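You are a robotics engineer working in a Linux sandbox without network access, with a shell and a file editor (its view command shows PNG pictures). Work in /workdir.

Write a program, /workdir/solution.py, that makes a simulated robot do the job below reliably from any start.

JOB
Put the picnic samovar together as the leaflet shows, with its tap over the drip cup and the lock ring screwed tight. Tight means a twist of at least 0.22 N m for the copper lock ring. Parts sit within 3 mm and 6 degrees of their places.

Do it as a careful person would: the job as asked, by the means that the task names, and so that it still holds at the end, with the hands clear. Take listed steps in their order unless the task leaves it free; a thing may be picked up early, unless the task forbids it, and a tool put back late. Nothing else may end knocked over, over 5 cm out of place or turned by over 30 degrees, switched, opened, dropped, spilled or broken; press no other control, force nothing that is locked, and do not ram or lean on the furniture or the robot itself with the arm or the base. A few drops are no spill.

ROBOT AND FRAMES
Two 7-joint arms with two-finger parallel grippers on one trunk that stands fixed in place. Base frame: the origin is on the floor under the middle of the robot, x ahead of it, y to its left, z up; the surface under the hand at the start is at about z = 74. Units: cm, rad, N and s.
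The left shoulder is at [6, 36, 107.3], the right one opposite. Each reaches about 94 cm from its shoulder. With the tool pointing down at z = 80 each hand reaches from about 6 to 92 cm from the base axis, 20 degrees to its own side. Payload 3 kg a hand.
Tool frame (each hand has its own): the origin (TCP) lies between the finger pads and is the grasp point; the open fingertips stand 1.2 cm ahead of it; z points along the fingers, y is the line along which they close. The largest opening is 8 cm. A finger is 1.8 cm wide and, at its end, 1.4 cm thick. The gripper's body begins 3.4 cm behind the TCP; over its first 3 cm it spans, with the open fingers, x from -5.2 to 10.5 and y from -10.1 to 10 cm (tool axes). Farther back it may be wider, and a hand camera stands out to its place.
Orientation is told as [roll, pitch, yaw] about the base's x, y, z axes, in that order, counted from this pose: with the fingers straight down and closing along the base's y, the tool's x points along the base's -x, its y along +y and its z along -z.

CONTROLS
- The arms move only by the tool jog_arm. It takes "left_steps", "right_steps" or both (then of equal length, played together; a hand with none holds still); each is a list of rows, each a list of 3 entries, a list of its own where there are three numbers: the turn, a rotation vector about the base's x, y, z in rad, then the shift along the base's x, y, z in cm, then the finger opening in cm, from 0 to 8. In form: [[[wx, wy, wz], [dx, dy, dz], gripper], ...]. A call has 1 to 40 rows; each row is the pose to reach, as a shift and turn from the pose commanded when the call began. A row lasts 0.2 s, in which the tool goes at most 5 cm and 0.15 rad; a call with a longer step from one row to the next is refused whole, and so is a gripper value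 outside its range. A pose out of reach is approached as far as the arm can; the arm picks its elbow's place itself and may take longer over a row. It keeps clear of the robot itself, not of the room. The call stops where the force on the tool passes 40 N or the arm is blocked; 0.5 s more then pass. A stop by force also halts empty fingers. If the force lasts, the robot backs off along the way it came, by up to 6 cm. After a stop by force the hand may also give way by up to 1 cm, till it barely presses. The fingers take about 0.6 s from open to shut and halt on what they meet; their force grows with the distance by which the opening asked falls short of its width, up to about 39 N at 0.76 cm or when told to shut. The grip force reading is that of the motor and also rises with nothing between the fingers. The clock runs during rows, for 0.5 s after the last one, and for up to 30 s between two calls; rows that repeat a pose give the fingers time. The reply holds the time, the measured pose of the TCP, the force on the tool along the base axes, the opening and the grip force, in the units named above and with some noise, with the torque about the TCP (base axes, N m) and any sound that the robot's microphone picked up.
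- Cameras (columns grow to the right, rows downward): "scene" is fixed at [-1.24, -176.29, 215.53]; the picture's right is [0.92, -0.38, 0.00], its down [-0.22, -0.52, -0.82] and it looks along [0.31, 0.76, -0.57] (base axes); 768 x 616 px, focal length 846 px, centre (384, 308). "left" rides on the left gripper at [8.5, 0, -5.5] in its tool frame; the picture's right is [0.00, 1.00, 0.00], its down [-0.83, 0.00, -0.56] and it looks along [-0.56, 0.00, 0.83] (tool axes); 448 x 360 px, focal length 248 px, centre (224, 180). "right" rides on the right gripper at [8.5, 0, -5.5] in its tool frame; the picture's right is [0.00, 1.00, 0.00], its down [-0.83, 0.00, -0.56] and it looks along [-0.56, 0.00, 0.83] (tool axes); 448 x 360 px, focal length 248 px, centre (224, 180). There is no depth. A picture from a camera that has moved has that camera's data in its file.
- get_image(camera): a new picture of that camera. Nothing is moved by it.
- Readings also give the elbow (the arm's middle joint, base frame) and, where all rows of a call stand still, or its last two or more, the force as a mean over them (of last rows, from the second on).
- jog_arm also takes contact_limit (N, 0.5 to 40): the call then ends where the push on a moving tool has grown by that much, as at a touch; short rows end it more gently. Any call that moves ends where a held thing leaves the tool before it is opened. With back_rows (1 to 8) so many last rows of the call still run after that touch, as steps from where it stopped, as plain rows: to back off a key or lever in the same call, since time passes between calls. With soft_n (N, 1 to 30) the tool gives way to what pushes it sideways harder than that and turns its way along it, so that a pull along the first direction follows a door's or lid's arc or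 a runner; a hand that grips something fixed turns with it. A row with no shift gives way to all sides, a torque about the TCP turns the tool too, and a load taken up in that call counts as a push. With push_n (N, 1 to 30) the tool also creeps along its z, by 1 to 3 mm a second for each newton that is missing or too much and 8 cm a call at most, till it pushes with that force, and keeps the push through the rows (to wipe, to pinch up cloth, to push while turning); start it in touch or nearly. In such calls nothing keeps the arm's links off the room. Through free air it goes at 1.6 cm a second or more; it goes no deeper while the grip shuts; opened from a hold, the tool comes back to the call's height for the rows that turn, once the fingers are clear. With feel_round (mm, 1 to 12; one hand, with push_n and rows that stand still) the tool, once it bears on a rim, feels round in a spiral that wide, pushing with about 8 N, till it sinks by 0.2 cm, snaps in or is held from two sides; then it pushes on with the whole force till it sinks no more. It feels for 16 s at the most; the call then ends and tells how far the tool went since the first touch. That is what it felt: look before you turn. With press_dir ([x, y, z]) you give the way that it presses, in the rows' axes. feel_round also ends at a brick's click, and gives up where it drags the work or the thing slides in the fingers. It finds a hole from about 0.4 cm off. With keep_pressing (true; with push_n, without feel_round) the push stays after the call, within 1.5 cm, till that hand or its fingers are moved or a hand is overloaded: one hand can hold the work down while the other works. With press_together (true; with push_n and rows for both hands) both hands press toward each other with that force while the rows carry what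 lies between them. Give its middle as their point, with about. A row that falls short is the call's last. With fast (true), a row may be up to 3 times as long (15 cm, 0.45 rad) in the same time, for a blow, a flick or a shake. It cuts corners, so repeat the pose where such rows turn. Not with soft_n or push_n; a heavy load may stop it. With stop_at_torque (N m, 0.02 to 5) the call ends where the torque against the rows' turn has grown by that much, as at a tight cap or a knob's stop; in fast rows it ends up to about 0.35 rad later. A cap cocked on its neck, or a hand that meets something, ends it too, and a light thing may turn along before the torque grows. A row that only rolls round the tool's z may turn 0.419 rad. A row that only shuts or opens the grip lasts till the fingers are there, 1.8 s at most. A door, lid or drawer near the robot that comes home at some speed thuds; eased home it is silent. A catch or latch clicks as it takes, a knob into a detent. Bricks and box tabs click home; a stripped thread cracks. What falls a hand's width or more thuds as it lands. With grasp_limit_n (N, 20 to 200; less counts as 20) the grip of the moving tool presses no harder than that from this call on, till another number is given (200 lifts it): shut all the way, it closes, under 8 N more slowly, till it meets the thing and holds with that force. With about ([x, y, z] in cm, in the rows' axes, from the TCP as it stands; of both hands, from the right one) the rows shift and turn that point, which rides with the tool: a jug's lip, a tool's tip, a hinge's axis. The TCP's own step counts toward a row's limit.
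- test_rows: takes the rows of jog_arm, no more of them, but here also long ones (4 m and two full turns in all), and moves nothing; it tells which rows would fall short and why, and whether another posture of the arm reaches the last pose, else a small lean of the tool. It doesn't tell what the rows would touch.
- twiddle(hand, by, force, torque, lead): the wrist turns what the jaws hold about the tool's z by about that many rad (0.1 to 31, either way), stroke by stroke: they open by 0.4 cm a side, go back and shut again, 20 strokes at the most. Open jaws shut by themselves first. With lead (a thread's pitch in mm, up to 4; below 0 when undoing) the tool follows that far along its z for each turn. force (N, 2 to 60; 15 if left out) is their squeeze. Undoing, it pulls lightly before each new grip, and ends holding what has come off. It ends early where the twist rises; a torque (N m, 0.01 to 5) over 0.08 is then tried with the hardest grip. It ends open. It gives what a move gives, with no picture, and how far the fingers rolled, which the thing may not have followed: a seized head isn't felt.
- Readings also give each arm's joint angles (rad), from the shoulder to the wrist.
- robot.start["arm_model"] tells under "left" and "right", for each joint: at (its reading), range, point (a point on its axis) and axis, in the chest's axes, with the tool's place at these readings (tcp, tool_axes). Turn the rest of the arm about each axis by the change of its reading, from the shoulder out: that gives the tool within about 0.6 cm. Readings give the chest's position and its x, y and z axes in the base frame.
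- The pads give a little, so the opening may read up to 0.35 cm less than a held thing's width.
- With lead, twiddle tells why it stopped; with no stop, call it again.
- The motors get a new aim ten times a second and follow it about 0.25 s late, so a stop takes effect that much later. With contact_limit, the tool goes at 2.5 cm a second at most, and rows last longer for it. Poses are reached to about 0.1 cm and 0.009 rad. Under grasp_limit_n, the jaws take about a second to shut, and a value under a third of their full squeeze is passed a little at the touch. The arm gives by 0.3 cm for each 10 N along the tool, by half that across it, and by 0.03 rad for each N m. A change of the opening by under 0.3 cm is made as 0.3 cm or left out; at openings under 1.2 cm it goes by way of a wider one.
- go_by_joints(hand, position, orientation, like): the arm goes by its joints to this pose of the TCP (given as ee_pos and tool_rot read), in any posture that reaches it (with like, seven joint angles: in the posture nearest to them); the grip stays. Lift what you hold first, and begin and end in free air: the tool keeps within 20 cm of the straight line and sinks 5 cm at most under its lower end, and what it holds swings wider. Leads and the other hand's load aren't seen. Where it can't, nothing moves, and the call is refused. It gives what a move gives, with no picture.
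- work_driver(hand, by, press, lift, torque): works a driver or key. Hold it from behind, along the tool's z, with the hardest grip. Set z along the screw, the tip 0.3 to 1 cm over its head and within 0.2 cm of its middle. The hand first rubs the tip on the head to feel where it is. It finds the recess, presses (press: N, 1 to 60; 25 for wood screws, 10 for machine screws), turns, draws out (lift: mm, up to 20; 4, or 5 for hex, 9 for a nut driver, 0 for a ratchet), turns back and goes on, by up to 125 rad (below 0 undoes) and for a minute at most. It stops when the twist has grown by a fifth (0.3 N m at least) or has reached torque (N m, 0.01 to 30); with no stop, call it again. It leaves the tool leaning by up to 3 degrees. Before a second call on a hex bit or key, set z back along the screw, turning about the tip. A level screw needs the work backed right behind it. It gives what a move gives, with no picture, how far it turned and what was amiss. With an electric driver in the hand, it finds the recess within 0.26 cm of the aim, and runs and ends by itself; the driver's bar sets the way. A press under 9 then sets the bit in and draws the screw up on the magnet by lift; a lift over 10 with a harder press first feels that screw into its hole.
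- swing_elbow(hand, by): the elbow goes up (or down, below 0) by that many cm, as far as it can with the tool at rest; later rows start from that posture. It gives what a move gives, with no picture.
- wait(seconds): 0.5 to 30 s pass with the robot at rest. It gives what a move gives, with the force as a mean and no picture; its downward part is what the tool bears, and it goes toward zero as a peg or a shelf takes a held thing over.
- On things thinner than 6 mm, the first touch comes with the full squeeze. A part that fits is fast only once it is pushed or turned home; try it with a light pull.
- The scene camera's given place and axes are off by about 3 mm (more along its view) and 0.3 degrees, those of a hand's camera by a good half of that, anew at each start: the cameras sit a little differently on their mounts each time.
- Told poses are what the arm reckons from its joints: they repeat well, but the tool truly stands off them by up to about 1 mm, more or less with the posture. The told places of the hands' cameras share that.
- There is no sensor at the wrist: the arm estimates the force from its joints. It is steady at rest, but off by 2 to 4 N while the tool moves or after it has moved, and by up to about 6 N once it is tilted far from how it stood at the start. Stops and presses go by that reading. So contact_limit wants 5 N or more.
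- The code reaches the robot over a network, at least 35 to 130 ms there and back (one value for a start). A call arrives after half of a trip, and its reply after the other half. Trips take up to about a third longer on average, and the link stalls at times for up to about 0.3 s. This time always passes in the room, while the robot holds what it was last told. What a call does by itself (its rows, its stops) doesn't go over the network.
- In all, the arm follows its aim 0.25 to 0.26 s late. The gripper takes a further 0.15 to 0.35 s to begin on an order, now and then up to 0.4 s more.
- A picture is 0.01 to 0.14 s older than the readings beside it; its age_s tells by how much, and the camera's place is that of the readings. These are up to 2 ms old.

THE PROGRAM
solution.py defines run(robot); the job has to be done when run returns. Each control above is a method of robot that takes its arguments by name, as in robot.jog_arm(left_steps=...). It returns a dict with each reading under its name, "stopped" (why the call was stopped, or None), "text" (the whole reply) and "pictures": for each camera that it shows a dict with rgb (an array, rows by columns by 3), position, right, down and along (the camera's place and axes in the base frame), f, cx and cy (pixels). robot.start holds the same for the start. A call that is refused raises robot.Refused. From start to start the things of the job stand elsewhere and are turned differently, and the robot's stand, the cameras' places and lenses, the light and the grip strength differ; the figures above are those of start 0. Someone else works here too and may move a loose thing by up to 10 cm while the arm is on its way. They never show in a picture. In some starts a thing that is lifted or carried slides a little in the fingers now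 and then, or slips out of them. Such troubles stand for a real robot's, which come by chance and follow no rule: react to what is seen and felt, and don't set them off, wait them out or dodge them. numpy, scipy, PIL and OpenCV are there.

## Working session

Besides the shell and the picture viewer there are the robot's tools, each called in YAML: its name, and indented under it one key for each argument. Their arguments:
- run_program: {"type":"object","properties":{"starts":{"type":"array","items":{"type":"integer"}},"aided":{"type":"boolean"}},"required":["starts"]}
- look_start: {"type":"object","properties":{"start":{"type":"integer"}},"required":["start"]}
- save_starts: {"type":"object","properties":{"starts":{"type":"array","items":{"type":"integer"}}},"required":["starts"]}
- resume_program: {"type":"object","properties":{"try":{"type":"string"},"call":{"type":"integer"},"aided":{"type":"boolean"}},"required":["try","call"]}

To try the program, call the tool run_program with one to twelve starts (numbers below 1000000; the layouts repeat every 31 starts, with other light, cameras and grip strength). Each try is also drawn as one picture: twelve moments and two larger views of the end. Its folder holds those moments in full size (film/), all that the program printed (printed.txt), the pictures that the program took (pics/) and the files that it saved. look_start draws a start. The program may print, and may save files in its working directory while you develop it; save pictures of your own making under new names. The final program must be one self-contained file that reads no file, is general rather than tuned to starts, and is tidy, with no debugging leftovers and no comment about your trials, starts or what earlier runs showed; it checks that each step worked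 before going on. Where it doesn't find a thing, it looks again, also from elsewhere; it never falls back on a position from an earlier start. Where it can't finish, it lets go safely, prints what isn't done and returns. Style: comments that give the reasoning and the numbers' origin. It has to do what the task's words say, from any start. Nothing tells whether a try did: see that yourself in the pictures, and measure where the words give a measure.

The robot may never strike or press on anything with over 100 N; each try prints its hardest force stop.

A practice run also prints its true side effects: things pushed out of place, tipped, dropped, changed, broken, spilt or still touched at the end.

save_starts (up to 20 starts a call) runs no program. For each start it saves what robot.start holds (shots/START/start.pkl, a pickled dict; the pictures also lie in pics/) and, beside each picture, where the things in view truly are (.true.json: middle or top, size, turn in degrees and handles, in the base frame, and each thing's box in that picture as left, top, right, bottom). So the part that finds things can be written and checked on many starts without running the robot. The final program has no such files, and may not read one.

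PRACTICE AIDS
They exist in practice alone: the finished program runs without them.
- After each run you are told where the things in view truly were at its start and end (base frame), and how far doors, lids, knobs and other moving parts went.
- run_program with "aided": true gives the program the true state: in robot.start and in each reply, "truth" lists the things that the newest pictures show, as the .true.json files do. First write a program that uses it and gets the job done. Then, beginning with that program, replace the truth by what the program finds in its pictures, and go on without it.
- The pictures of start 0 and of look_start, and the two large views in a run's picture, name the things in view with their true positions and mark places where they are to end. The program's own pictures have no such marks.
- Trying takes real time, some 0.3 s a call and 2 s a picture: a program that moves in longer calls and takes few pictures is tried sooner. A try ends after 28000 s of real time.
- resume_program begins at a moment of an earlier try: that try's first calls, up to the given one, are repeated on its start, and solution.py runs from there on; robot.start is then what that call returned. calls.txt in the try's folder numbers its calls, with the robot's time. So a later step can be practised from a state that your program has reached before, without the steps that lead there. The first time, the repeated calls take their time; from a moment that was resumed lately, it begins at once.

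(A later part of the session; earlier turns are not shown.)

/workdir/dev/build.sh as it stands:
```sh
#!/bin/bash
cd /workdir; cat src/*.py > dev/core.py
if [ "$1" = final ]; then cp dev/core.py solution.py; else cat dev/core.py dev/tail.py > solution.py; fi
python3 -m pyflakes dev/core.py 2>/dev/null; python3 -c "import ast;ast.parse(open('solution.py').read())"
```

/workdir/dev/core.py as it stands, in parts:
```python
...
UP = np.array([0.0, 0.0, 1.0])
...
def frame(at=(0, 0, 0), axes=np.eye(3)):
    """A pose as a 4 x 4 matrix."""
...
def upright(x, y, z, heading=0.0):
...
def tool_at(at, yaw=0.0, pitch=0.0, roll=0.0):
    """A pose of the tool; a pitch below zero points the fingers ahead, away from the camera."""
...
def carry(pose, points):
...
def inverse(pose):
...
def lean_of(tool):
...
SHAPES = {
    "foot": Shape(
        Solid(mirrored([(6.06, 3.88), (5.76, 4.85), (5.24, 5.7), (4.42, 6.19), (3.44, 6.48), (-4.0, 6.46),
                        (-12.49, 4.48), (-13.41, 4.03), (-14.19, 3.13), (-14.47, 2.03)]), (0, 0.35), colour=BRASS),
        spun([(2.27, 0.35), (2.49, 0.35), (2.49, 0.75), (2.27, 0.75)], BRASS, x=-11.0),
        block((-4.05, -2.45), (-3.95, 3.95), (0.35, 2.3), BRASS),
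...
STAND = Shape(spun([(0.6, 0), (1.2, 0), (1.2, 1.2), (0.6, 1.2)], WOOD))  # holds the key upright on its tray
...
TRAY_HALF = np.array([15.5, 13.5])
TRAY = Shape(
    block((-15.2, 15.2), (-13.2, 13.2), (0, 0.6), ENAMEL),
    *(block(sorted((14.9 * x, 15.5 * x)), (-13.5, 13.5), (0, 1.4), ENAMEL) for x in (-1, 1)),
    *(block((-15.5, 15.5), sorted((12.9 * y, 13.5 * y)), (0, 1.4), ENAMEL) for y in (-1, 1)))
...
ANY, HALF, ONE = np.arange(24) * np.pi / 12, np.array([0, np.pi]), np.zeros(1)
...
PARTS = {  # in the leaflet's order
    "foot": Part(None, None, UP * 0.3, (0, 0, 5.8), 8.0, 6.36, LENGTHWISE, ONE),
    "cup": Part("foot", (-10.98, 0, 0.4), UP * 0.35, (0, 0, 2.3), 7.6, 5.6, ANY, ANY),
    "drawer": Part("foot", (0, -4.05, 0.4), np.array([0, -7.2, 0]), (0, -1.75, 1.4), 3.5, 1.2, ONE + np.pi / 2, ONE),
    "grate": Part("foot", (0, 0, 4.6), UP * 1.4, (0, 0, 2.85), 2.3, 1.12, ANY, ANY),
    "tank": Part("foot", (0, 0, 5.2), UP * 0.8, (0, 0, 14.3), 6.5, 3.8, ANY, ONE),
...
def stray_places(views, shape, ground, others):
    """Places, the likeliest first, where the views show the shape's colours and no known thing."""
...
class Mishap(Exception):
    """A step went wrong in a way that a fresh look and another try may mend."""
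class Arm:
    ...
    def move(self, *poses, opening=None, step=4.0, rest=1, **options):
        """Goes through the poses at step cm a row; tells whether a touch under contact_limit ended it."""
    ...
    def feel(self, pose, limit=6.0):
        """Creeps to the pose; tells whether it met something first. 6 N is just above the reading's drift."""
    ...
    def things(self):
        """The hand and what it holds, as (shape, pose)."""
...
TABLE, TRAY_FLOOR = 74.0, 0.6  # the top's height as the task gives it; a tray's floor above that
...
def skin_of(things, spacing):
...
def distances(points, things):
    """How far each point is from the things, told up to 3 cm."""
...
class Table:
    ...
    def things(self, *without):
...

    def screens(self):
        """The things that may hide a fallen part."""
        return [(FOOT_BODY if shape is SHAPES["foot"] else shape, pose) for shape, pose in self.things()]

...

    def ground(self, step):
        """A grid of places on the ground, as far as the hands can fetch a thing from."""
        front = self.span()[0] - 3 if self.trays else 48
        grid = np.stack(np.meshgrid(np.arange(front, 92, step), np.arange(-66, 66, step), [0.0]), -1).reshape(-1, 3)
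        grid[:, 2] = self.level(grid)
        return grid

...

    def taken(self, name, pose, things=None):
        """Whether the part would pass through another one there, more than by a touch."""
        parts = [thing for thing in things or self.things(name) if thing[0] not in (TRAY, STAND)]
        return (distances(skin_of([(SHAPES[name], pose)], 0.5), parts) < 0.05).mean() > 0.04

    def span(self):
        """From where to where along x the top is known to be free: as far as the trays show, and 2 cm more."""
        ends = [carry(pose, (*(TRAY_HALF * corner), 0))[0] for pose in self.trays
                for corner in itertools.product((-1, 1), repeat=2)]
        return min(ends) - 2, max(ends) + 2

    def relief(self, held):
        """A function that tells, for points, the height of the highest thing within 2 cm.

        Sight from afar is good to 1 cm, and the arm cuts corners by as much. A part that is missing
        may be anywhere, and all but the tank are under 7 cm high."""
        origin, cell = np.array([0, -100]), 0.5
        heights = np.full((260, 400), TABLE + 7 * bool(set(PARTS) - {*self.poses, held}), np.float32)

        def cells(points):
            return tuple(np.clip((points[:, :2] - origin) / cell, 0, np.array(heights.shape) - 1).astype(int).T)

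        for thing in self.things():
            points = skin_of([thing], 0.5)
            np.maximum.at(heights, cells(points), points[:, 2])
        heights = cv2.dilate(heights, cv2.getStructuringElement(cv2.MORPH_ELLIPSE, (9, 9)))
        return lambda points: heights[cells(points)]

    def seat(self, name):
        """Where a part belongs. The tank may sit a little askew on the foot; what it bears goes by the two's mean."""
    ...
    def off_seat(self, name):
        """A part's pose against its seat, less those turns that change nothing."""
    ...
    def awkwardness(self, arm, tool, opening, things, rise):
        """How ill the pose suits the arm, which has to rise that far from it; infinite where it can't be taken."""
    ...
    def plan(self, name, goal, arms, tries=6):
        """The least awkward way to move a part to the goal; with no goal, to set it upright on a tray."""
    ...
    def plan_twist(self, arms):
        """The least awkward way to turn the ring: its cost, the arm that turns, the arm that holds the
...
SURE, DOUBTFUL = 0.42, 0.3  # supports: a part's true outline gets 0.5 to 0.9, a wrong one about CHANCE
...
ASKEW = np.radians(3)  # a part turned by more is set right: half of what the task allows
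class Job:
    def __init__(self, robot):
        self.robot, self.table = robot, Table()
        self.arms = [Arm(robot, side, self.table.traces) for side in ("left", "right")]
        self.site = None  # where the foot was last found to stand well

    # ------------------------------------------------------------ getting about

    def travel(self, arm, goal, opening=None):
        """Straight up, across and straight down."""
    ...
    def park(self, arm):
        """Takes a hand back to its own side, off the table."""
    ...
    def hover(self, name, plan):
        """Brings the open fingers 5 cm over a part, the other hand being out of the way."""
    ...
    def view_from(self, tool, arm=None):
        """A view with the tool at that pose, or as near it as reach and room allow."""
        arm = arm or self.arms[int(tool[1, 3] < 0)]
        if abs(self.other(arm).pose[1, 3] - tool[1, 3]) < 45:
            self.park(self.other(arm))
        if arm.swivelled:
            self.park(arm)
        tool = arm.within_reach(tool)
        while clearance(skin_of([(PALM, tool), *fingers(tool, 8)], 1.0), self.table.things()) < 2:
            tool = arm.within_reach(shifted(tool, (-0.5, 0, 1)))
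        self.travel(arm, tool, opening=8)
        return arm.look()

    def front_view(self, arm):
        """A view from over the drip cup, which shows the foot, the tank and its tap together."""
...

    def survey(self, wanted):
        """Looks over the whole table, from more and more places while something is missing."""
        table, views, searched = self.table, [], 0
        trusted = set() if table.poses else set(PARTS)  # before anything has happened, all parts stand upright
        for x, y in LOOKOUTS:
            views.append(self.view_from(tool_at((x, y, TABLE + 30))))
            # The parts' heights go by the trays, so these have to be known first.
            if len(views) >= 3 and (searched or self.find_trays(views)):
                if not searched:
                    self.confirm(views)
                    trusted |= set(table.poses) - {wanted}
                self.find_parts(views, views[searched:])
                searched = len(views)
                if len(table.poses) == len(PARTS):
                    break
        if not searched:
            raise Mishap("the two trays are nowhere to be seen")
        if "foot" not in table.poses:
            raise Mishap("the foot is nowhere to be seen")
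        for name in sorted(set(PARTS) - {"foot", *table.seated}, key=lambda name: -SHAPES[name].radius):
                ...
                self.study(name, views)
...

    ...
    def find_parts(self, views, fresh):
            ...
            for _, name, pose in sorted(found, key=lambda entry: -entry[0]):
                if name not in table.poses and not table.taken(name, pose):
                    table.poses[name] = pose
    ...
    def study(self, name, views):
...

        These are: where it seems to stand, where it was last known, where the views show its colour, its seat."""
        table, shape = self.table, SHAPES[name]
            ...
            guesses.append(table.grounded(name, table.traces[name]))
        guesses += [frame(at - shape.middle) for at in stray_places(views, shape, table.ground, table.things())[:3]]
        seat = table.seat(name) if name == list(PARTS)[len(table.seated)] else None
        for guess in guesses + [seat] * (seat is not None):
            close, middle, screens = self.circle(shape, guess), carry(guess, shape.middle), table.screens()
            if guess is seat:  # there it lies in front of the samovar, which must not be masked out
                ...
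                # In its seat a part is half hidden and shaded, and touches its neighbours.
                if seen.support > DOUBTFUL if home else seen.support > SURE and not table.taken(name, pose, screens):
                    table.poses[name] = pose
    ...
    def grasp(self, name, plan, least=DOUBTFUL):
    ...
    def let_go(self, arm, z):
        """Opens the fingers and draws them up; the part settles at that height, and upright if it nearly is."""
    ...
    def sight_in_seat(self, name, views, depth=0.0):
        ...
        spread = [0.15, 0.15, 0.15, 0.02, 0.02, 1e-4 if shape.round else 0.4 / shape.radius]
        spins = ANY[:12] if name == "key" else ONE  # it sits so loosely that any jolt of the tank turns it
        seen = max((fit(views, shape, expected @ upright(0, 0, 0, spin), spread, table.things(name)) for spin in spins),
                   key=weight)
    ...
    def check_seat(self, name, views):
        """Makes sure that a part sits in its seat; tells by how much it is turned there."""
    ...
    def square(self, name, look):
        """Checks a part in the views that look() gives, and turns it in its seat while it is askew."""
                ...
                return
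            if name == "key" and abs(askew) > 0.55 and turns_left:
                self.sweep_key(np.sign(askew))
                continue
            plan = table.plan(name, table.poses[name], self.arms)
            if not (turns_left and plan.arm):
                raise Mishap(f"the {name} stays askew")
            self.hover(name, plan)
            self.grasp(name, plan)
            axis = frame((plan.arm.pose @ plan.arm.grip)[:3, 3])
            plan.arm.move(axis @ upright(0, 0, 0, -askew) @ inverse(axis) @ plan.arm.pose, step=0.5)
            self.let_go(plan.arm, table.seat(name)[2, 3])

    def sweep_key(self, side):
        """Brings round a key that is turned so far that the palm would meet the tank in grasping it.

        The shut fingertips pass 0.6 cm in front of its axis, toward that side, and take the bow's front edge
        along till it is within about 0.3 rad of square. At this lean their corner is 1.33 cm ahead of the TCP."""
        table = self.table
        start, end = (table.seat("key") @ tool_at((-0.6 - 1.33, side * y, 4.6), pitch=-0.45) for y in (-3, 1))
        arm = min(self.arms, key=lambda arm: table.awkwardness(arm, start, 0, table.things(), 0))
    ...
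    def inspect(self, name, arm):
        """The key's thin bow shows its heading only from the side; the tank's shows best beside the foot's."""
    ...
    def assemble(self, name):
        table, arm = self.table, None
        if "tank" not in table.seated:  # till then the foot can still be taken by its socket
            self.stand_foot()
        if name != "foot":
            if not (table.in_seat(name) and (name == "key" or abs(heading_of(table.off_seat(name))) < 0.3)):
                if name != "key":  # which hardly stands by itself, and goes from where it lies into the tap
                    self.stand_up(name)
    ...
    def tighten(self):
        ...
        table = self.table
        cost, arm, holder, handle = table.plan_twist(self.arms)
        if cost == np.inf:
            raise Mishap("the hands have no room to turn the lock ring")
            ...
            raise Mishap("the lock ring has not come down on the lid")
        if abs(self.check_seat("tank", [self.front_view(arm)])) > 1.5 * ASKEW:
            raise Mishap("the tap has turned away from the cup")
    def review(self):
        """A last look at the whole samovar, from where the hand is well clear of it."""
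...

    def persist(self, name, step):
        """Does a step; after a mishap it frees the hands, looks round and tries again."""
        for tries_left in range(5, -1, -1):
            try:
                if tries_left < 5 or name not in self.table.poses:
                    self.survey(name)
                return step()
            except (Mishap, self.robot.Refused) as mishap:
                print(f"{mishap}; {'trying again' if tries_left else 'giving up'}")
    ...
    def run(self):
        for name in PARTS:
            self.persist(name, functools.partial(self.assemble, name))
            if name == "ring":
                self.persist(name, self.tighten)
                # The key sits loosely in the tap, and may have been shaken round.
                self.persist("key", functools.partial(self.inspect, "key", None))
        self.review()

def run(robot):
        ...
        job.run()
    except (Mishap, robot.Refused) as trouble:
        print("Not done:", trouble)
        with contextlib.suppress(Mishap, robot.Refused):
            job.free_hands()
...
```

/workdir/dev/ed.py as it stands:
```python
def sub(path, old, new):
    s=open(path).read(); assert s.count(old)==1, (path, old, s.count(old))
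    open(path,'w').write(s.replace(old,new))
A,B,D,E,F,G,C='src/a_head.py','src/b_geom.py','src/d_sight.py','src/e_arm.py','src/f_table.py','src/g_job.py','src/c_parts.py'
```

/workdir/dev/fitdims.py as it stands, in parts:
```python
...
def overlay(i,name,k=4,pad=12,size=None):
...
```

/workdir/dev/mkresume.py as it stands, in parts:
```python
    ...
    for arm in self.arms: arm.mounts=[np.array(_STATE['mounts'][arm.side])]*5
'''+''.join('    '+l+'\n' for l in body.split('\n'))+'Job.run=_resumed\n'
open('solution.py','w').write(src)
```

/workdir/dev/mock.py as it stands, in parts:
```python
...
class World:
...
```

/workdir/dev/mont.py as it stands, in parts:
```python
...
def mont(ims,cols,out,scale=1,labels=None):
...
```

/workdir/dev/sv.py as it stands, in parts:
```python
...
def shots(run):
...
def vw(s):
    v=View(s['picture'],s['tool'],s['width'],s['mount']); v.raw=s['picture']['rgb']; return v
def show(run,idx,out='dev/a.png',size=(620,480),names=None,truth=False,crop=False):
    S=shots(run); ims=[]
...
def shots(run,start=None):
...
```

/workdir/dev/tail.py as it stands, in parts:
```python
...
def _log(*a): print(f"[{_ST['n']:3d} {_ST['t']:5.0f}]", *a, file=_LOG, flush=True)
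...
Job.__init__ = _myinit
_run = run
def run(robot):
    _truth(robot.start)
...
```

```bash
cd /workdir; cat > dev/t2.py <<'EOF'
from sv import *
from mock import World
for k,i in ((16,85),(35,85),(43,63),(49,66),(6,-25)):
    S=shots(30,k); s=[s for s in S if 'ring' in s['seated']][0]
    job=Job(World(k%31,{})); T=job.table; T.poses=dict(s['poses']); T.trays=s['trays']; T.stands=s['stands']; T.seated=list(s['seated']); out=[]
    for a in range(-70,71,10):
        T.poses['key']=T.seat('key')@upright(0,0,0,np.radians(a)); p=T.plan('key',T.poses['key'],job.arms)
        if p.arm:
            e=T.awkwardness(p.arm,T.seat('key')@p.grasp,2.46,T.things('key'),3); e2=T.awkwardness(p.arm,T.seat('key')@upright(0,0,0,np.pi)@p.grasp,2.46,T.things('key'),3)
            out.append(f"{a}:{p.cost:.0f}/{lean_of(p.grasp):.1f}/{min(e,e2):.0f}")
    print(k,*out)
EOF
python dev/t2.py
```

```text
16 -40:15/0.5/2 -30:6/0.5/2 -20:5/0.5/2 -10:5/0.5/2 0:6/0.5/2 10:5/0.5/2 20:5/0.5/2 30:6/0.5/2 40:13/0.6/1
35 -40:16/0.5/2 -30:6/0.5/2 -20:5/0.5/2 -10:5/0.5/2 0:6/0.5/2 10:5/0.5/2 20:5/0.5/2 30:6/0.5/2 40:16/0.5/2
43 -40:17/0.5/2 -30:6/0.5/2 -20:5/0.5/2 -10:5/0.5/2 0:6/0.5/2 10:5/0.5/2 20:5/0.5/2 30:6/0.5/2 40:22/0.3/7
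49 -40:15/0.5/2 -30:6/0.5/2 -20:5/0.5/2 -10:5/0.5/2 0:6/0.5/2 10:5/0.5/2 20:5/0.5/2 30:6/0.5/2 40:16/0.5/2
6 -40:15/0.5/2 -30:6/0.5/2 -20:5/0.5/2 -10:5/0.5/2 0:6/0.5/2 10:5/0.5/2 20:5/0.5/2 30:6/0.5/2 40:16/0.5/2
```

```bash
cd /workdir; python - <<'EOF'
import sys; sys.path.append('/workdir/dev')
from ed import *
sub(G,'''            if name == "key" and abs(askew) > 0.55 and turns_left:
                self.sweep_key(np.sign(askew))
                continue
            plan = table.plan(name, table.poses[name], self.arms)
            if not (turns_left and plan.arm):
                raise Mishap(f"the {name} stays askew")
            self.hover(name, plan)
            self.grasp(name, plan)
            axis = frame((plan.arm.pose @ plan.arm.grip)[:3, 3])
            plan.arm.move(axis @ upright(0, 0, 0, -askew) @ inverse(axis) @ plan.arm.pose, step=0.5)
            self.let_go(plan.arm, table.seat(name)[2, 3])
''','''            plan = table.plan(name, table.poses[name], self.arms)
            if turns_left and plan.arm:
                self.hover(name, plan)
                self.grasp(name, plan)
                axis = frame((plan.arm.pose @ plan.arm.grip)[:3, 3])
                plan.arm.move(axis @ upright(0, 0, 0, -askew) @ inverse(axis) @ plan.arm.pose, step=0.5)
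                self.let_go(plan.arm, table.seat(name)[2, 3])
            elif turns_left and name == "key":
                self.sweep_key(np.sign(askew))
        raise Mishap(f"the {name} stays askew")
''')
sub(G,'''        """Brings round a key that is turned so far that the palm would meet the tank in grasping it.

        The shut fingertips pass 0.6 cm in front of its axis, toward that side, and take the bow's front edge
        along till it is within about 0.3 rad of square. At this lean their corner is 1.33 cm ahead of the TCP."""
        table = self.table
        start, end = (table.seat("key") @ tool_at((-0.6 - 1.33, side * y, 4.6), pitch=-0.45) for y in (-3, 1))''','''        """Brings round a key that is turned by over 0.7 rad, where the palm would meet the tank in grasping it.

        The shut fingertips pass 0.85 cm in front of its axis, toward that side, and take the bow's front edge
        along till it is within 0.5 rad of square. At this lean their corner is 1.33 cm ahead of the TCP."""
        table = self.table
        start, end = (table.seat("key") @ tool_at((-0.85 - 1.33, side * y, 4.6), pitch=-0.45) for y in (-3, 1))''')
sub(G,'''        spins = ANY[:12] if name == "key" else ONE  # it sits so loosely that any jolt of the tank turns it
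''','''        # Any jolt of the tank may spin the key, and a push of under 1 N at the tap turns the tank.
        spins = {"key": ANY[:12], "tank": np.arange(-2, 3) * 0.1}.get(name, ONE)
''')
sub(G,'''        cost, arm, holder, handle = table.plan_twist(self.arms)
        if cost == np.inf:''','''        self.check_seat("tank", [self.front_view(None)])
        cost, arm, holder, handle = table.plan_twist(self.arms)
        if cost == np.inf:''')
sub(G,'''        if abs(self.check_seat("tank", [self.front_view(arm)])) > 1.5 * ASKEW:''','''        self.inspect("key", None)  # holding the tank may have shaken it round
        if abs(self.check_seat("tank", [self.front_view(None)])) > 1.5 * ASKEW:''')
sub(G,'''                self.persist(name, self.tighten)
                # The key sits loosely in the tap, and may have been shaken round.
                self.persist("key", functools.partial(self.inspect, "key", None))
''','''                self.persist(name, self.tighten)
''')
EOF
sh dev/build.sh; cat > dev/body.py <<'EOF'
_SPY[:]=['key','tank']
job.inspect('key',None)
for side,more in ((-1,1.3),(1,1.3),(1,1.2),(-1,1.5)):
    arm=job.arms[0]; job.park(job.arms[1]); seat=T.seat('key'); at=lambda x,y: seat@tool_at((x-1.33,side*y,4.6),pitch=-0.45)
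    _log('UPSET',side,more); job.travel(arm,at(-1.2,2.2)@frame((0,0,-4)),opening=0); arm.feel(at(-1.2,2.2)); arm.feel(at(0.9,2.2)); arm.move(at(-1,2.4),step=1)
    arm.feel(at(-0.8,-3.2)@frame((0,0,-4))); arm.feel(at(-0.8,-3.2)); arm.feel(at(-0.8,-3.2+more+0.3)); arm.move(arm.pose@frame((0,0,-4)),step=1.5)
    _log('UPSET DONE'); job.check_seat("tank", [job.front_view(None)]); job.inspect('key',None)
arm=job.arms[0]; at=lambda y: T.seat('key')@tool_at((-1.6,y,4.4),pitch=-0.45)
_log('UPSET TANK'); job.travel(arm,at(3.5)@frame((0,0,-4)),opening=0); arm.feel(at(3.5)); arm.feel(at(1.0)); arm.move(arm.pose@frame((0,0,-4)),step=1.5)
job.persist('ring',job.tighten)
EOF
python dev/mkresume.py 30 16 85 "$(cat dev/body.py)"
```

```text
(no output)
```

resume_program:
  try: "030_start16"
  call: 363
  aided: true

```text
start 16: the program ran to its end; ended at 1184 s after 305 calls; force stops 0; side effects: none; picture: runs/036_start16/film.png
truly, at the start (base frame, cm): samovar foot middle [80.3, -3.3, 77.0], turned -103.0 degrees; ash drawer middle [66.8, -22.9, 75.6], turned -93.0 degrees; samovar tank middle [77.9, 38.0, 82.5], turned -85.0 degrees; iron grate middle [74.9, 25.2, 76.0], turned -85.0 degrees; samovar ring lid middle [84.7, -34.5, 75.9], turned -93.0 degrees; tap key middle [66.0, 24.4, 77.2], turned -85.0 degrees; brass drip cup middle [64.9, 31.3, 75.9], turned -85.0 degrees; samovar crown middle [74.6, -35.9, 76.1], turned -93.0 degrees; blue china cover middle [66.1, -34.9, 76.1], turned -93.0 degrees; blue china pot middle [79.9, -22.0, 77.5], turned -93.0 degrees; copper lock ring middle [63.8, 39.8, 75.2], turned -85.0 degrees; china teapot tray middle [76.5, -28.0, 74.7], turned -93.0 degrees; samovar tank tray middle [75.2,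 33.8, 74.9], turned -85.0 degrees
truly, at the end (base frame, cm): samovar foot middle [70.1, 5.6, 77.0], turned -102.0 degrees; ash drawer middle [73.8, 2.5, 75.4], turned -102.0 degrees; samovar tank middle [71.6, 5.3, 87.1], turned -102.0 degrees; samovar ring lid middle [74.5, 4.6, 91.2], turned -34.0 degrees; tap key middle [66.1, 6.4, 84.4], turned -103.0 degrees; brass drip cup middle [63.7, 7.0, 75.7], turned -82.0 degrees; samovar crown middle [74.6, -35.9, 76.1], turned -93.0 degrees; blue china cover middle [66.1, -34.9, 76.1], turned -93.0 degrees; blue china pot middle [79.8, -22.0, 77.5], turned -94.0 degrees; copper lock ring middle [74.4, 4.6, 93.1], turned -117.0 degrees; samovar tank tray middle [75.2, 33.8, 74.9], turned -85.0 degrees; china teapot tray middle [76.5, -28.0, 74.7], turned -93.0 degrees
calls 305 time 1183.8 pictures 53
```

```bash
cd /workdir; grep "UPSET\|SWEEP\|CHECK_SEAT\|MISHAP\|TWIST\|TIGHTEN" runs/036_start16/log.txt | cut -c1-110; grep -A6 SWEEP runs/036_start16/log.txt | grep contact_limit | sed 's/.*key=/key=/' | cut -c1-80
```

```text
[  7   663] CHECK_SEAT key off [0.03 0.01 0.  ] askew 33.6
[ 29   710] CHECK_SEAT key off [0.04 0.   0.  ] askew 0.9
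[ 29   710] UPSET -1 1.3
[ 38   729] UPSET DONE
[ 42   732] CHECK_SEAT tank off [-0.02 -0.07  0.  ] askew 3.1
[ 48   741] CHECK_SEAT key off [-0.02 -0.01  0.  ] askew 62.5
[ 48   741] SWEEP_KEY 
[ 60   762] CHECK_SEAT key off [-0.04  0.05  0.  ] askew 23.8
[ 82   803] CHECK_SEAT key off [0.   0.04 0.  ] askew -0.3
[ 82   803] UPSET 1 1.3
[ 92   823] UPSET DONE
[ 96   827] CHECK_SEAT tank off [-0.04 -0.1   0.  ] askew 2.8
[102   836] CHECK_SEAT key off [-0.02  0.03  0.  ] askew -85.5
[102   836] SWEEP_KEY 
[114   856] CHECK_SEAT key off [0.01 0.05 0.  ] askew -25.6
[136   897] CHECK_SEAT key off [-0.01  0.06  0.  ] askew -0.7
[136   897] UPSET 1 1.2
[146   917] UPSET DONE
[150   920] CHECK_SEAT tank off [-0.08 -0.11  0.  ] askew 2.1
[156   929] CHECK_SEAT key off [-0.04  0.02  0.  ] askew -76.9
[156   929] SWEEP_KEY 
[169   951] CHECK_SEAT key off [-0.03  0.    0.  ] askew -25.3
[187   983] CHECK_SEAT key off [0.03 0.01 0.  ] askew -0.7
[187   983] UPSET -1 1.5
[197  1003] UPSET DONE
[201  1007] CHECK_SEAT tank off [-0.03 -0.02  0.  ] askew 6.6
[208  1017] CHECK_SEAT key off [-0.03  0.02  0.  ] askew 56.0
[208  1017] SWEEP_KEY 
[221  1039] CHECK_SEAT key off [-0.03 -0.03  0.  ] askew 27.2
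[243  1083] CHECK_SEAT key off [-0.03  0.06  0.  ] askew 0.6
[243  1083] UPSET TANK
[249  1095] TIGHTEN
[253  1098] CHECK_SEAT tank off [-0.06 -0.02  0.  ] askew 6.8
[271  1131] TWIST 0.67
[285  1153] CHECK_SEAT key off [0.   0.05 0.  ] askew -3.4
[302  1179] CHECK_SEAT key off [ 0.02 -0.04  0.  ] askew 0.8
[305  1184] CHECK_SEAT tank off [-0.   -0.01  0.  ] askew -0.8
key=52[65.9  5.9 81.8]t0 tank=-9[74.33  4.55 79.2 ]t0
key=12[65.9  5.9 81.8]t0 tank=-9[74.33  4.55 79.2 ]t0
key=-96[65.9  5.9 81.8]t0 tank=-9[74.33  4.55 79.2 ]t0
key=-37[65.9  5.9 81.8]t0 tank=-9[74.33  4.55 79.2 ]t0
key=-87[65.9  6.  81.8]t0 tank=-10[74.23  4.6  79.2 ]t0
key=-37[65.9  6.  81.8]t0 tank=-10[74.23  4.6  79.2 ]t0
key=48[65.8  5.4 81.8]t0 tank=-5[74.26  4.65 79.2 ]t0
key=18[65.8  5.4 81.8]t0 tank=-5[74.26  4.65 79.2 ]t0
```

```bash
cd /workdir; sed -i 's/> 1.5 \* ASKEW:/> ASKEW:/' src/g_job.py; grep -n "MISHAP\|FORCED\|STUDIED lid\|PLAN lid" runs/030_start40/log.txt | cut -c1-200; grep -B9 "missed the lid" runs/030_start40/log.txt | grep -v "look\|watch" | cut -c1-190 | head -24; echo; sed -n '/^\[798 /,/nowhere/p' runs/030_start10/log.txt | grep "search\|STUD\|fit pot.*s0.2 \|fit tray\|fit stack" | cut -c1-170 | head -30
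```

```text
167:[ 67   129] FORCED DROP drawer 7 z 78.4
168:[ 67   129] MISHAP in put the drawer slipped out of the fingers
408:[183   322] PLAN lid cost 4.0 right grasp [-0.26 -0.1   0.  ] w4.93 put [ 0.5 -0.1 -0. ] goal [75.51  0.13 89.9 ] h43.6 t0.0
430:[197   350] MISHAP in put the lid slipped out of the fingers
555:[262   464] STUDIED lid [73.6  63.02 78.  ] h-36.7 t71.2 78s TRUE (array([75.5,  0.1, 89.9]), 0, 262)
558:[262   464] PLAN lid none
559:[262   464] PLAN lid none
577:[279   464] PLAN lid cost 21.4 left grasp [0. 0. 0.] w3.3354394008403716 put [0. 0. 0.] goal [75.33 38.46 79.36] h-36.7 t71.2
597:[296   464] PLAN lid cost 21.4 left grasp [0. 0. 0.] w3.3354394008403716 put [0. 0. 0.] goal [75.33 38.46 79.36] h-36.7 t71.2
612:[305   513] MISHAP in grasp the fingers missed the lid
613:[305   513] MISHAP in shift the fingers missed the lid
614:[305   513] MISHAP in shift the fingers missed the lid
615:[305   513] MISHAP in stand_up the fingers missed the lid
722:[360   604] STUDIED lid [80.27 64.56 78.04] h-113.1 t69.7 47s TRUE (array([75.5,  0.1, 89.9]), 0, 360)
725:[360   604] PLAN lid none
726:[360   604] PLAN lid none
744:[377   604] PLAN lid cost 22.5 left grasp [0. 0. 0.] w3.3809657854438484 put [0. 0. 0.] goal [82.78 36.77 79.31] h-113.1 t69.7
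764:[394   604] PLAN lid cost 22.5 left grasp [0. 0. 0.] w3.3809657854438484 put [0. 0. 0.] goal [82.78 36.77 79.31] h-113.1 t69.7
780:[404   654] MISHAP in grasp the fingers missed the lid
781:[404   654] MISHAP in shift the fingers missed the lid
782:[404   654] MISHAP in shift the fingers missed the lid
783:[404   654] MISHAP in stand_up the fingers missed the lid
960:[486   808] STUDIED lid [75.52  0.13 90.01] h32.7 t0.4 125s TRUE (array([75.5,  0.1, 89.9]), 0, 486)
1138:[594  1045] FORCED DROP pot 24 z 83.3
1139:[594  1045] MISHAP in put the pot slipped out of the fingers
[300   506]   jog_ l 10 {'contact_limit': 8} [73.5, 63.16, 85.01] [-0.009, 0.002, 0.018] F [1.4, -0.2, 1.3] w 4.4 0.1  
[301   506]     fit lid [69] s0.05 sup 0.37 sh 1.00 n336 [73.54 63.36 77.93] h-36.3 t70.4 d[ 0.03 -0.    0.01] ERR [ -1.96  63.26 -11.97] h-0.0 tt0
[302   509]   jog_ l 9 {'contact_limit': 8} [73.52, 63.14, 81.39] [-0.009, 0.002, 0.007] F [0.6, 0.1, 1.5] w 4.4 0.2  
[303   509]     fit lid [70] s0.05 sup 0.51 sh 1.00 n327 [73.56 63.41 77.95] h-36.1 t70.2 d[0.02 0.05 0.02] ERR [ -1.94  63.31 -11.95] h-0.0 tt0
[304   511]   jog_ l 3  [73.57, 63.18, 81.41] [-0.014, 0.004, 0.007] F [0.6, 0.1, 0.4] w 0.0 33.8  
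[305   513]   jog_ l 3  [73.58, 63.18, 81.41] [-0.014, 0.004, 0.007] F [0.5, -0.1, 0.4] w 4.4 0.1  
[305   513] MISHAP in grasp the fingers missed the lid
[305   513] MISHAP in shift the fingers missed the lid
[305   513] MISHAP in shift the fingers missed the lid
[305   513] MISHAP in stand_up the fingers missed the lid
--
[399   646]     fit lid [87] s0.05 sup 0.37 sh 1.00 n338 [80.06 64.45 77.98] h-113.6 t68.9 d[-0.03  0.   -0.01] ERR [  4.56  64.35 -11.92] h-0.0 tt0
[400   648]   jog_ l 9 {'contact_limit': 8} [80.06, 64.65, 81.49] [0.012, 0.011, -0.009] F [-0.5, 1.2, -0.5] w 4.48 0.0  
[401   648]     fit lid [88] s0.05 sup 0.37 sh 1.00 n324 [80.02 64.4  77.92] h-113.6 t68.8 d[-0.04 -0.05 -0.06] ERR [  4.52  64.3  -11.98] h-0.0 tt0
[402   650]   jog_ l 2 {'contact_limit': 8} [80.07, 64.37, 81.35] [0.017, -0.002, -0.019] F [0.6, 0.5, -0.5] w 4.48 0.0  
[403   652]   jog_ l 3  [80.07, 64.37, 81.37] [0.018, -0.002, -0.018] F [0.6, 0.6, -0.4] w 0.0 33.6  
[404   654]   jog_ l 3  [80.08, 64.37, 81.37] [0.017, -0.002, -0.019] F [0.5, 0.4, -0.3] w 4.45 0.0  
[404   654] MISHAP in grasp the fingers missed the lid
[404   654] MISHAP in shift the fingers missed the lid
[404   654] MISHAP in shift the fingers missed the lid
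[404   654] MISHAP in stand_up the fingers missed the lid

[814  1319]     search ? 165 0.61 [ 78.9  -27.58  74.15] h-173.0 t0.0
[814  1319]     search ? 166 0.66 [78.73 32.5  73.93] h-7.3 t0.0
[814  1319]     search ? 167 0.52 [ 78.99 -27.73  74.07] h-172.7 t0.0
[814  1319]     fit tray [165, 166, 167] s0.4 sup 0.51 sh 1.00 n1870 [78.64 31.86 73.96] h172.6 t0.0 d[-0.05 -0.04 -0.04] 
[814  1319]     fit tray [165, 166, 167] s0.4 sup 0.32 sh 1.00 n2087 [ 79.54 -27.3   73.82] h-173.3 t0.0 d[-0.02 -0.05 -0.18] 
[814  1319]     fit tray [165, 166, 167] s0.4 sup 0.41 sh 1.00 n2059 [ 79.31 -27.54  74.16] h-173.1 t0.0 d[0.42 0.04 0.01] 
[814  1319]     fit tray [165, 166, 167] s0.4 sup 0.51 sh 1.00 n1869 [78.65 31.87 73.93] h-7.5 t0.0 d[-0.08 -0.63  0.01] 
[814  1319]     fit tray [165, 166, 167] s0.4 sup 0.44 sh 1.00 n2089 [ 79.49 -27.23  73.64] h-172.9 t0.0 d[ 0.5   0.5  -0.43] 
[814  1319]     fit stack [165, 166, 167] s0.4 sup 0.49 sh 1.00 n4152 [74.23  5.22 74.1 ] h2.0 t0.0 d[ 0.01 -0.16  0.1 ] 
[840  1365] STUDY pot
[887  1475] STUDIED pot NOT FOUND 204s TRUE (array([83.7 , 26.98, 74.6 ]), 0, 887)
```

```bash
cd /workdir; cat > dev/t.py <<'EOF'
from sv import *
from mont import mont
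ims=[]
S=shots(30,40)
for i in (65,66,67,69):
    s=S[i]; v=vw(s); im=overlay(v,[(SHAPES['lid'],S[69]['poses']['lid'])],size=(448,360),crop=False); cv2.putText(im,f'40/{i}',(4,16),0,0.5,(255,255,0),1); ims.append(im)
S=shots(30,10)
for i in (166,167):
    im=S[i]['picture']['rgb'][::-1,::-1].copy(); cv2.putText(im,f'10/{i}',(4,16),0,0.5,(255,255,0),1); ims.append(im)
mont(ims,3,'dev/a.png')
EOF
python dev/t.py; sed -n '/^\[197 /,/STUDIED/p' runs/030_start40/log.txt | grep "search\|STUD\|fit lid" | awk '{ if ($0 ~ /sup 0.[4-9]/ || $0 ~ /search|STUD/) print }' | cut -c1-150 | head -20;  sed -n '/^\[887 /,/STUDIED/p' runs/030_start10/log.txt | grep "search pot\|STUD\|fit pot.*s0.2 " | cut -c1-170 | head
```

```text
[210   367]     search ? 50 0.60 [ 72.91 -35.83  74.1 ] h174.8 t0.0
[210   367]     search ? 51 0.68 [73.74 28.04 73.98] h-174.3 t0.0
[210   367]     search ? 52 0.57 [74.35 28.17 73.64] h5.9 t0.0
[234   413] STUDY lid
[262   464]     fit lid [65, 66, 67] s0.25 sup 0.40 sh 1.00 n1111 [71.38 62.02 78.53] h128.9 t68.1 d[0.   0.03 0.09] ERR [ -4.12  61.92 -11.37] h0.0 t
[262   464]     fit lid [65, 66, 67] s0.25 sup 0.43 sh 1.00 n1111 [71.28 63.01 77.98] h41.8 t71.3 d[ 0.21 -0.62 -0.06] ERR [ -4.22  62.91 -11.92] h0.0
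[262   464]     fit lid [65, 66, 67] s0.25 sup 0.44 sh 1.00 n1113 [73.6  63.02 78.  ] h-36.7 t71.2 d[ 0.01 -0.06 -0.14] ERR [ -1.9   62.92 -11.9 ] h-0
[262   464]     fit lid [65, 66, 67] s0.25 sup 0.41 sh 1.00 n1110 [71.25 62.01 78.57] h18.5 t68.1 d[-0.06 -0.01  0.01] ERR [ -4.25  61.91 -11.33] h-0.
[262   464] STUDIED lid [73.6  63.02 78.  ] h-36.7 t71.2 78s TRUE (array([75.5,  0.1, 89.9]), 0, 262)
[887  1475] STUDIED pot NOT FOUND 204s TRUE (array([83.7 , 26.98, 74.6 ]), 0, 887)
[905  1507]     search pot 190 0.50 [83.73 26.9  74.57] h84.3 t0.0
[905  1507]     fit pot [189, 190, 191] s0.2 sup 0.56 sh 1.00 n764 [83.75 26.9  74.53] h84.4 t0.0 d[ 0.03 -0.01 -0.05] ERR [ 0.06 -0.08 -0.07] h0.4 tt0
[905  1507]     search pot 191 0.61 [83.71 26.86 74.55] h84.3 t0.0
[905  1507]     fit pot [189, 190, 191] s0.2 sup 0.55 sh 1.00 n765 [83.76 26.9  74.52] h84.4 t0.0 d[ 0.05  0.04 -0.03] ERR [ 0.06 -0.08 -0.08] h0.4 tt0
[905  1507] STUDY pot
[914  1527] STUDIED pot [83.74 27.   74.6 ] h84.2 t0.0 31s TRUE (array([83.7 , 26.98, 74.6 ]), 0, 914)
```

View /workdir/dev/a.png

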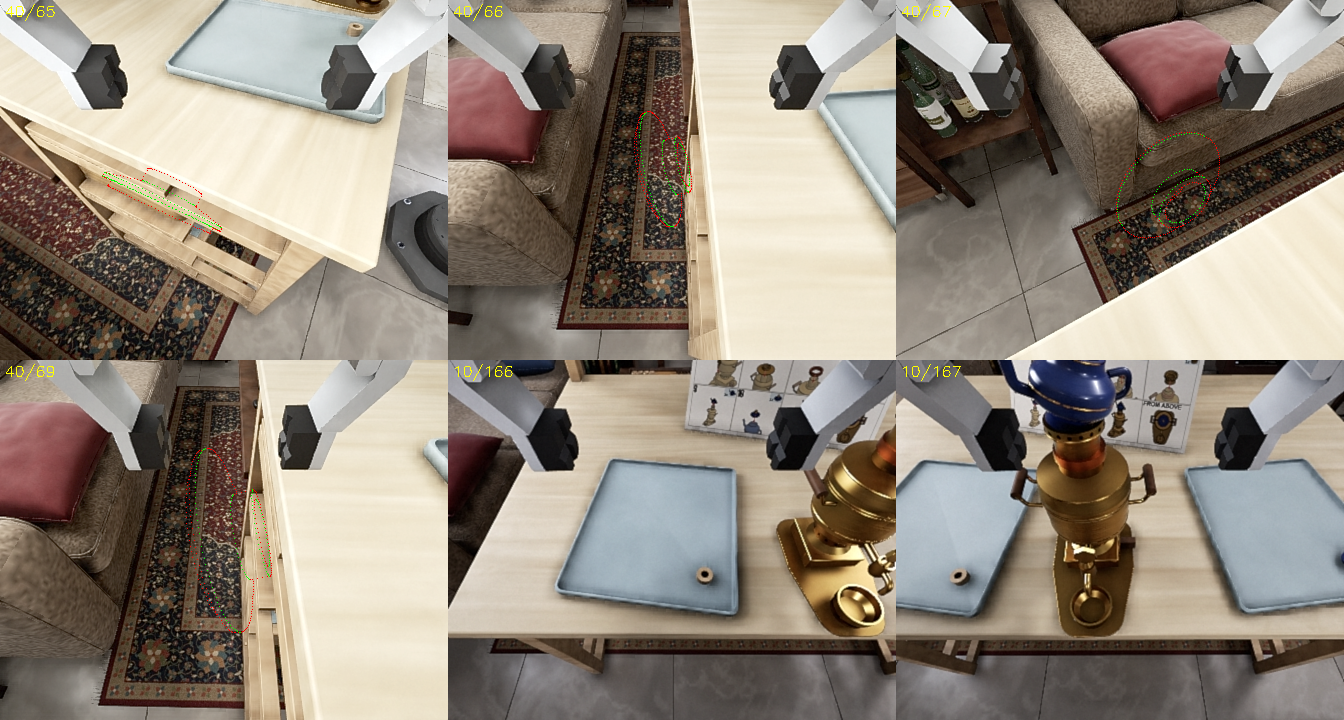

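```bash
cd /workdir; python - <<'EOF'
import sys; sys.path.append('/workdir/dev')
from ed import *
sub(F,'''    def screens(self):''','''    def due(self):
        """The part that comes next."""
        return next((name for name in PARTS if name not in self.seated), None)

    def obstacles(self, held=None):
        """The things to keep clear of. A part that has gone missing may have dropped into its seat, or onto it."""
        name = self.due()
        if name in (None, "foot", held, *self.poses):
            return self.things()
        return self.things() + [(SHAPES[name], self.seat(name) @ frame(at)) for at in (0, PARTS[name].entry + UP)]

    def screens(self):''')
sub(F,'''    def ground(self, step):
        """A grid of places on the ground, as far as the hands can fetch a thing from."""
        front = self.span()[0] - 3 if self.trays else 48
        grid = np.stack(np.meshgrid(np.arange(front, 92, step), np.arange(-66, 66, step), [0.0]), -1).reshape(-1, 3)
''','''    def span(self, axis=0):
        """From where to where along x or y the top is known to be free: as far as the trays show, and 2 cm more."""
        ends = [carry(pose, (*(TRAY_HALF * corner), 0))[axis] for pose in self.trays
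                for corner in itertools.product((-1, 1), repeat=2)]
        return min(ends) - 2, max(ends) + 2

    def bounds(self):
        """The corners of the ground that is searched: within reach, and not so far out that it takes in the floor."""
        if not self.trays:
            return np.array([(48, -66), (92, 66)])
        return np.array([(self.span()[0] - 3, self.span(1)[0] - 10), (92, self.span(1)[1] + 10)])

    def ground(self, step):
        """A grid of places on the ground."""
        grid = np.stack(np.meshgrid(*(np.arange(*ends, step) for ends in self.bounds().T), [0.0]), -1).reshape(-1, 3)
''')
sub(F,'''    def taken(self, name, pose, things=None):
        """Whether the part would pass through another one there, more than by a touch."""
        parts = [thing for thing in things or self.things(name) if thing[0] not in (TRAY, STAND)]
        return (distances(skin_of([(SHAPES[name], pose)], 0.5), parts) < 0.05).mean() > 0.04

    def span(self):
        """From where to where along x the top is known to be free: as far as the trays show, and 2 cm more."""
        ends = [carry(pose, (*(TRAY_HALF * corner), 0))[0] for pose in self.trays
                for corner in itertools.product((-1, 1), repeat=2)]
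        return min(ends) - 2, max(ends) + 2
''','''    def possible(self, name, pose, things=None):
        """Whether a part can lie so: on the ground, and neither in it nor in another part by more than a touch."""
        parts = [thing for thing in things or self.things(name) if thing[0] not in (TRAY, STAND)]
        points = skin_of([(SHAPES[name], pose)], 0.5)
        middle = points[:, :2].mean(0)
        return (np.abs(middle - np.clip(middle, *self.bounds())).max() < 3 and points[:, 2].min() > TABLE - 0.45
                and (distances(points, parts) < 0.05).mean() <= 0.04)
''')
sub(F,'''        for thing in self.things():
            points = skin_of([thing], 0.5)''','''        for thing in self.obstacles(held):
            points = skin_of([thing], 0.5)''')
sub(G,'''1.0), self.table.things()) < 2:''','''1.0), self.table.obstacles()) < 2:''')
sub(G,'''not table.taken(name, pose):''','''table.possible(name, pose):''')
sub(G,'''seen.support > SURE and not table.taken(name, pose, screens):''','''seen.support > SURE and table.possible(name, pose, screens):''')
sub(G,'''    def survey(self, wanted):
        """Looks over the whole table, from more and more places while something is missing."""
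        table, views, searched = self.table, [], 0
''','''    def survey(self):
        """Looks over the whole table, from more and more places while something is missing."""
        table, wanted, views, searched = self.table, self.table.due(), [], 0
''')
sub(G,'''        These are: where it seems to stand, where it was last known, where the views show its colour, its seat."""''','''        These are: where it seems to stand, where it was last known, its seat, where the views show its colour."""''')
sub(G,'''        guesses += [frame(at - shape.middle) for at in stray_places(views, shape, table.ground, table.things())[:3]]
        seat = table.seat(name) if name == list(PARTS)[len(table.seated)] else None
        for guess in guesses + [seat] * (seat is not None):
''','''        seat = table.seat(name) if name == table.due() else None
        guesses += [seat] * (seat is not None)
        guesses += [frame(at - shape.middle) for at in stray_places(views, shape, table.ground, table.things())[:3]]
        for guess in guesses:
''')
sub(G,'''        table, arm = self.table, None
        if "tank" not in table.seated:''','''        table, arm = self.table, None
        if PARTS[name].on not in (None, *table.seated):
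            self.assemble(PARTS[name].on)
        if name not in table.poses:
            self.survey()
        if "tank" not in table.seated:''')
sub(G,'''    def persist(self, name, step):
        """Does a step; after a mishap it frees the hands, looks round and tries again."""
        for tries_left in range(5, -1, -1):
            try:
                if tries_left < 5 or name not in self.table.poses:
                    self.survey(name)
                return step()
''','''    def take_stock(self):
        """Looks round after a mishap. A pot or cover that fell off may have knocked the loose part that was to bear
        it, so that one's step counts as open again."""
        self.survey()
        name = self.table.due()
        if name in ("pot", "cover") and np.linalg.norm(self.table.off_seat(name)[:3, 3]) > 4:
            self.table.seated.pop()

    def persist(self, step):
        """Does a step; after a mishap it frees the hands, takes stock and tries again."""
        for tries_left in range(5, -1, -1):
            try:
                if tries_left < 5:
                    self.take_stock()
                return step()
''')
sub(G,'''            self.persist(name, functools.partial(self.assemble, name))
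            if name == "ring":
                self.persist(name, self.tighten)
        self.review()
''','''            self.persist(functools.partial(self.assemble, name))
            if name == "ring":
                self.persist(self.tighten)
                self.tight = True
        self.review()

    def left_to_do(self):
        steps = [f"placing the {name}" for name in PARTS if name not in self.table.seated]
        return ", ".join(steps + ["tightening the lock ring"] * (not self.tight)) or "the last check"
''')
sub(G,'''    except (Mishap, robot.Refused) as trouble:
        print("Not done:", trouble)
''','''    except Exception as trouble:  # whatever it is, the hands have to let go safely
        print(f"Not done: {job.left_to_do()} ({trouble})")
''')
sub(G,'''        self.site = None  # where the foot was last found to stand well
''','''        self.site = None    # where the foot was last found to stand well
        self.tight = False  # whether the lock ring has taken its twist
''')
sub('/workdir/dev/tail.py','''_run = run
''','''_jrun = Job.run
def _myjrun(self):
    try: _jrun(self)
    except Mishap: raise
    except Exception: traceback.print_exc(file=_LOG); print(traceback.format_exc()[-600:]); raise
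Job.run = _myjrun
_run = run
''')
sub('/workdir/dev/mkresume.py',"'Job.run=_resumed\\n'","'_jrun=_resumed\\n'")
EOF
sh dev/build.sh; sed -n 50,120p dev/mock.py; cat dev/mm.sh; grep -n "taken" dev/*.py | grep -v core | cut -c1-100
```

```text
        else: s.true[n]=rest(T,n,p)
        print('   set down',n,'tilt',round(tilt_of(p),2),'->',round(tilt_of(s.true[n]),2))
    def fall(s,n,tilt):
        T=s.job.table
        for _ in range(500):
            p=shifted(frame(s.true[n][:3,3],turn(UP*s.rng.uniform(0,7))@turn([tilt,0,0])@turn(UP*s.rng.uniform(0,7))),np.r_[s.rng.normal(size=2)*6,0])
            p=rest(T,n,p); pts=skin_of([(SHAPES[n],p)],0.5)
            if clearance(pts,[t for t in T.things(n) if t[0] is not TRAY])>0.3 and len(set(T.on_tray(pts,-0.2))|set(T.on_tray(pts,0.8)))==1 and 58<pts[:,0].min() and pts[:,0].max()<90: break
        s.true[n]=p; print('   DROP',n,p[:3,3],'tilt',round(tilt_of(p),2))
def rest(T,n,p):
    "rolls downhill to a stable pose on a plane"
    pts=SHAPES[n].skin(0.4)[0]; c=pts.mean(0); R=p[:3,:3]; rng=np.random.default_rng(1)
    def h(R): return -((pts-c)@R[2]).min()
    for st in np.repeat([0.3 if n=='key' else 0.05,0.05,0.02,0.005],300):
        Q=turn(np.r_[rng.normal(size=2)*st,0])@R
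        if h(Q)<h(R): R=Q
    q=frame(carry(p,c)-R@c,R)
    if tilt_of(q)<0.05: q=upright(*q[:3,3],heading_of(q))
    return T.grounded(n,q)
def play(k,drops={},seed=0,verbose=True):
    W=World(k,drops,seed)
    class V:
        def __init__(s,*a): pass
    core.View=V; core.mount_error=lambda v:np.zeros(3)
    def name_of(shape): return 'key' if shape is KEY_IN_STAND else NAME.get(id(shape),'foot')
    def fit(views,shape,expected,spread,others=(),about=None):
        if shape is TRAY: return Sighting(expected,0.6,1,500)
        t=W.true[name_of(shape)]
        return Sighting(t,0.7,1,200) if apart(shape,t,expected)<1.5 else Sighting(expected,0.2,1,200)
    cnt=[0]
    def search(view,shape,rests,level,others):
        if shape is TRAY: cnt[0]+=1; return 0.6,W.true['trayL' if cnt[0]%2 else 'trayR']
        t=W.true[name_of(shape)]; return (0.7,t) if tilt_of(t)<0.1 else (0.1,t)
    core.fit=fit; core.search=search; core.righted=lambda view,shape,seen,*a:seen
    core.stray_places=lambda views,shape,level,others:[carry(W.true[name_of(shape)],shape.middle)]*bool(views)
    core.tumbled=lambda views,shape,place,level,others:[W.true[name_of(shape)]]
    g=core.Job.__dict__.get('_grasp',core.Job.grasp); core.Job._grasp=g
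    def grasp(self,name,plan,*a):
        W.lastplan=(name,plan)
        if self.table.toppled(name): print('   grasp toppled',name,plan.arm.side,f'cost {plan.cost:.0f} w {plan.width}',plan.arm.angles(self.table.poses[name]@plan.grasp),'->',plan.arm.angles(plan.goal@plan.grasp),f'end tilt {tilt_of(plan.goal):.2f}')
        return g(self,name,plan,*a)
    core.Job.grasp=grasp
    wo=core.Table.__dict__.get('_wo',core.Table.way_out); core.Table._wo=wo
    def way_out(self,arm):
        r=wo(self,arm)
        if r.any(): print('   slide',arm.held,r)
        return r
    core.Table.way_out=way_out
    W.job=core.Job(W); t0=time.time()
    try: W.job.run(); res='done'
    except Mishap as e: res=f'NOT DONE {e}'
    except Exception: res=traceback.format_exc()[-330:]
    print(k,drops,res,W.n,'calls',round(time.time()-t0),'s',flush=True)
if __name__=='__main__':
    for k in eval(sys.argv[1]): play(k,eval(sys.argv[2]) if len(sys.argv)>2 else {},k)
#!/bin/bash
# mm.sh "drops" : mock on 12 layouts
cd /workdir
timeout 570 python dev/mock.py "${2:-[0,2,3,4,5,6]}" "$1" > dev/m1.txt 2>&1 &
timeout 570 python dev/mock.py "${3:-[7,8,9,10,11,12]}" "$1" > dev/m2.txt 2>&1; wait
cat dev/m1.txt dev/m2.txt | grep -v "set down foot\|trying again" | cut -c1-160
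dev/exp10.py:641:    """The pixels that the things cover, each solid taken as convex."""
dev/exp10.py:839:        self.source = None    # the part's pose and the tool's when it was taken, a
dev/exp10.py:864:        """Yaw, pitch and roll of a pose, the yaw taken within the last joint's ran
dev/exp10.py:1076:    def taken(self, name, pose, things=None):
dev/exp10.py:1177:        """How ill the pose suits the arm, which has to rise that far from it; inf
dev/exp10.py:1317:        room = 0.9 if name == "tank" else 1.8  # which is taken by its chimney, ov
dev/exp10.py:1537:        # The large parts come first, so that their edges can't be taken for the s
dev/exp10.py:1548:                if name not in table.poses and not table.taken(name, pose):
dev/exp10.py:1576:                if seen.support > DOUBTFUL if home else seen.support > SURE and no
dev/exp10.py:1607:                    raise Mishap(f"what was taken for the {name} is the {rival}")
dev/exp10.py:1624:        # While it sits firmly, its height is known better from where it was taken
dev/exp10.py:1851:        if "tank" not in table.seated:  # till then the foot can still be taken by
dev/solution_keep.py:636:    """The pixels that the things cover, each solid taken as convex."""
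dev/solution_keep.py:838:        self.source = None  # the part's pose and the tool's when it was ta
dev/solution_keep.py:861:        """Yaw, pitch and roll of a pose, the yaw taken within the last joi
dev/solution_keep.py:1035:    def taken(self, name, pose, things=None):
dev/solution_keep.py:1124:        """How ill the pose suits the arm, which has to rise that far from
dev/solution_keep.py:1424:        # The large parts come first, so that their edges can't be taken f
dev/solution_keep.py:1435:                if name not in table.poses and not table.taken(name, pose)
dev/solution_keep.py:1461:                if seen.support > DOUBTFUL if home else seen.support > SUR
dev/solution_keep.py:1492:                    raise Mishap(f"what was taken for the {name} is the {r
dev/solution_keep.py:1509:        # While it sits firmly, its height is known better from where it w
dev/solution_keep.py:1728:        if "tank" not in table.seated:  # till then the foot can still be 
```

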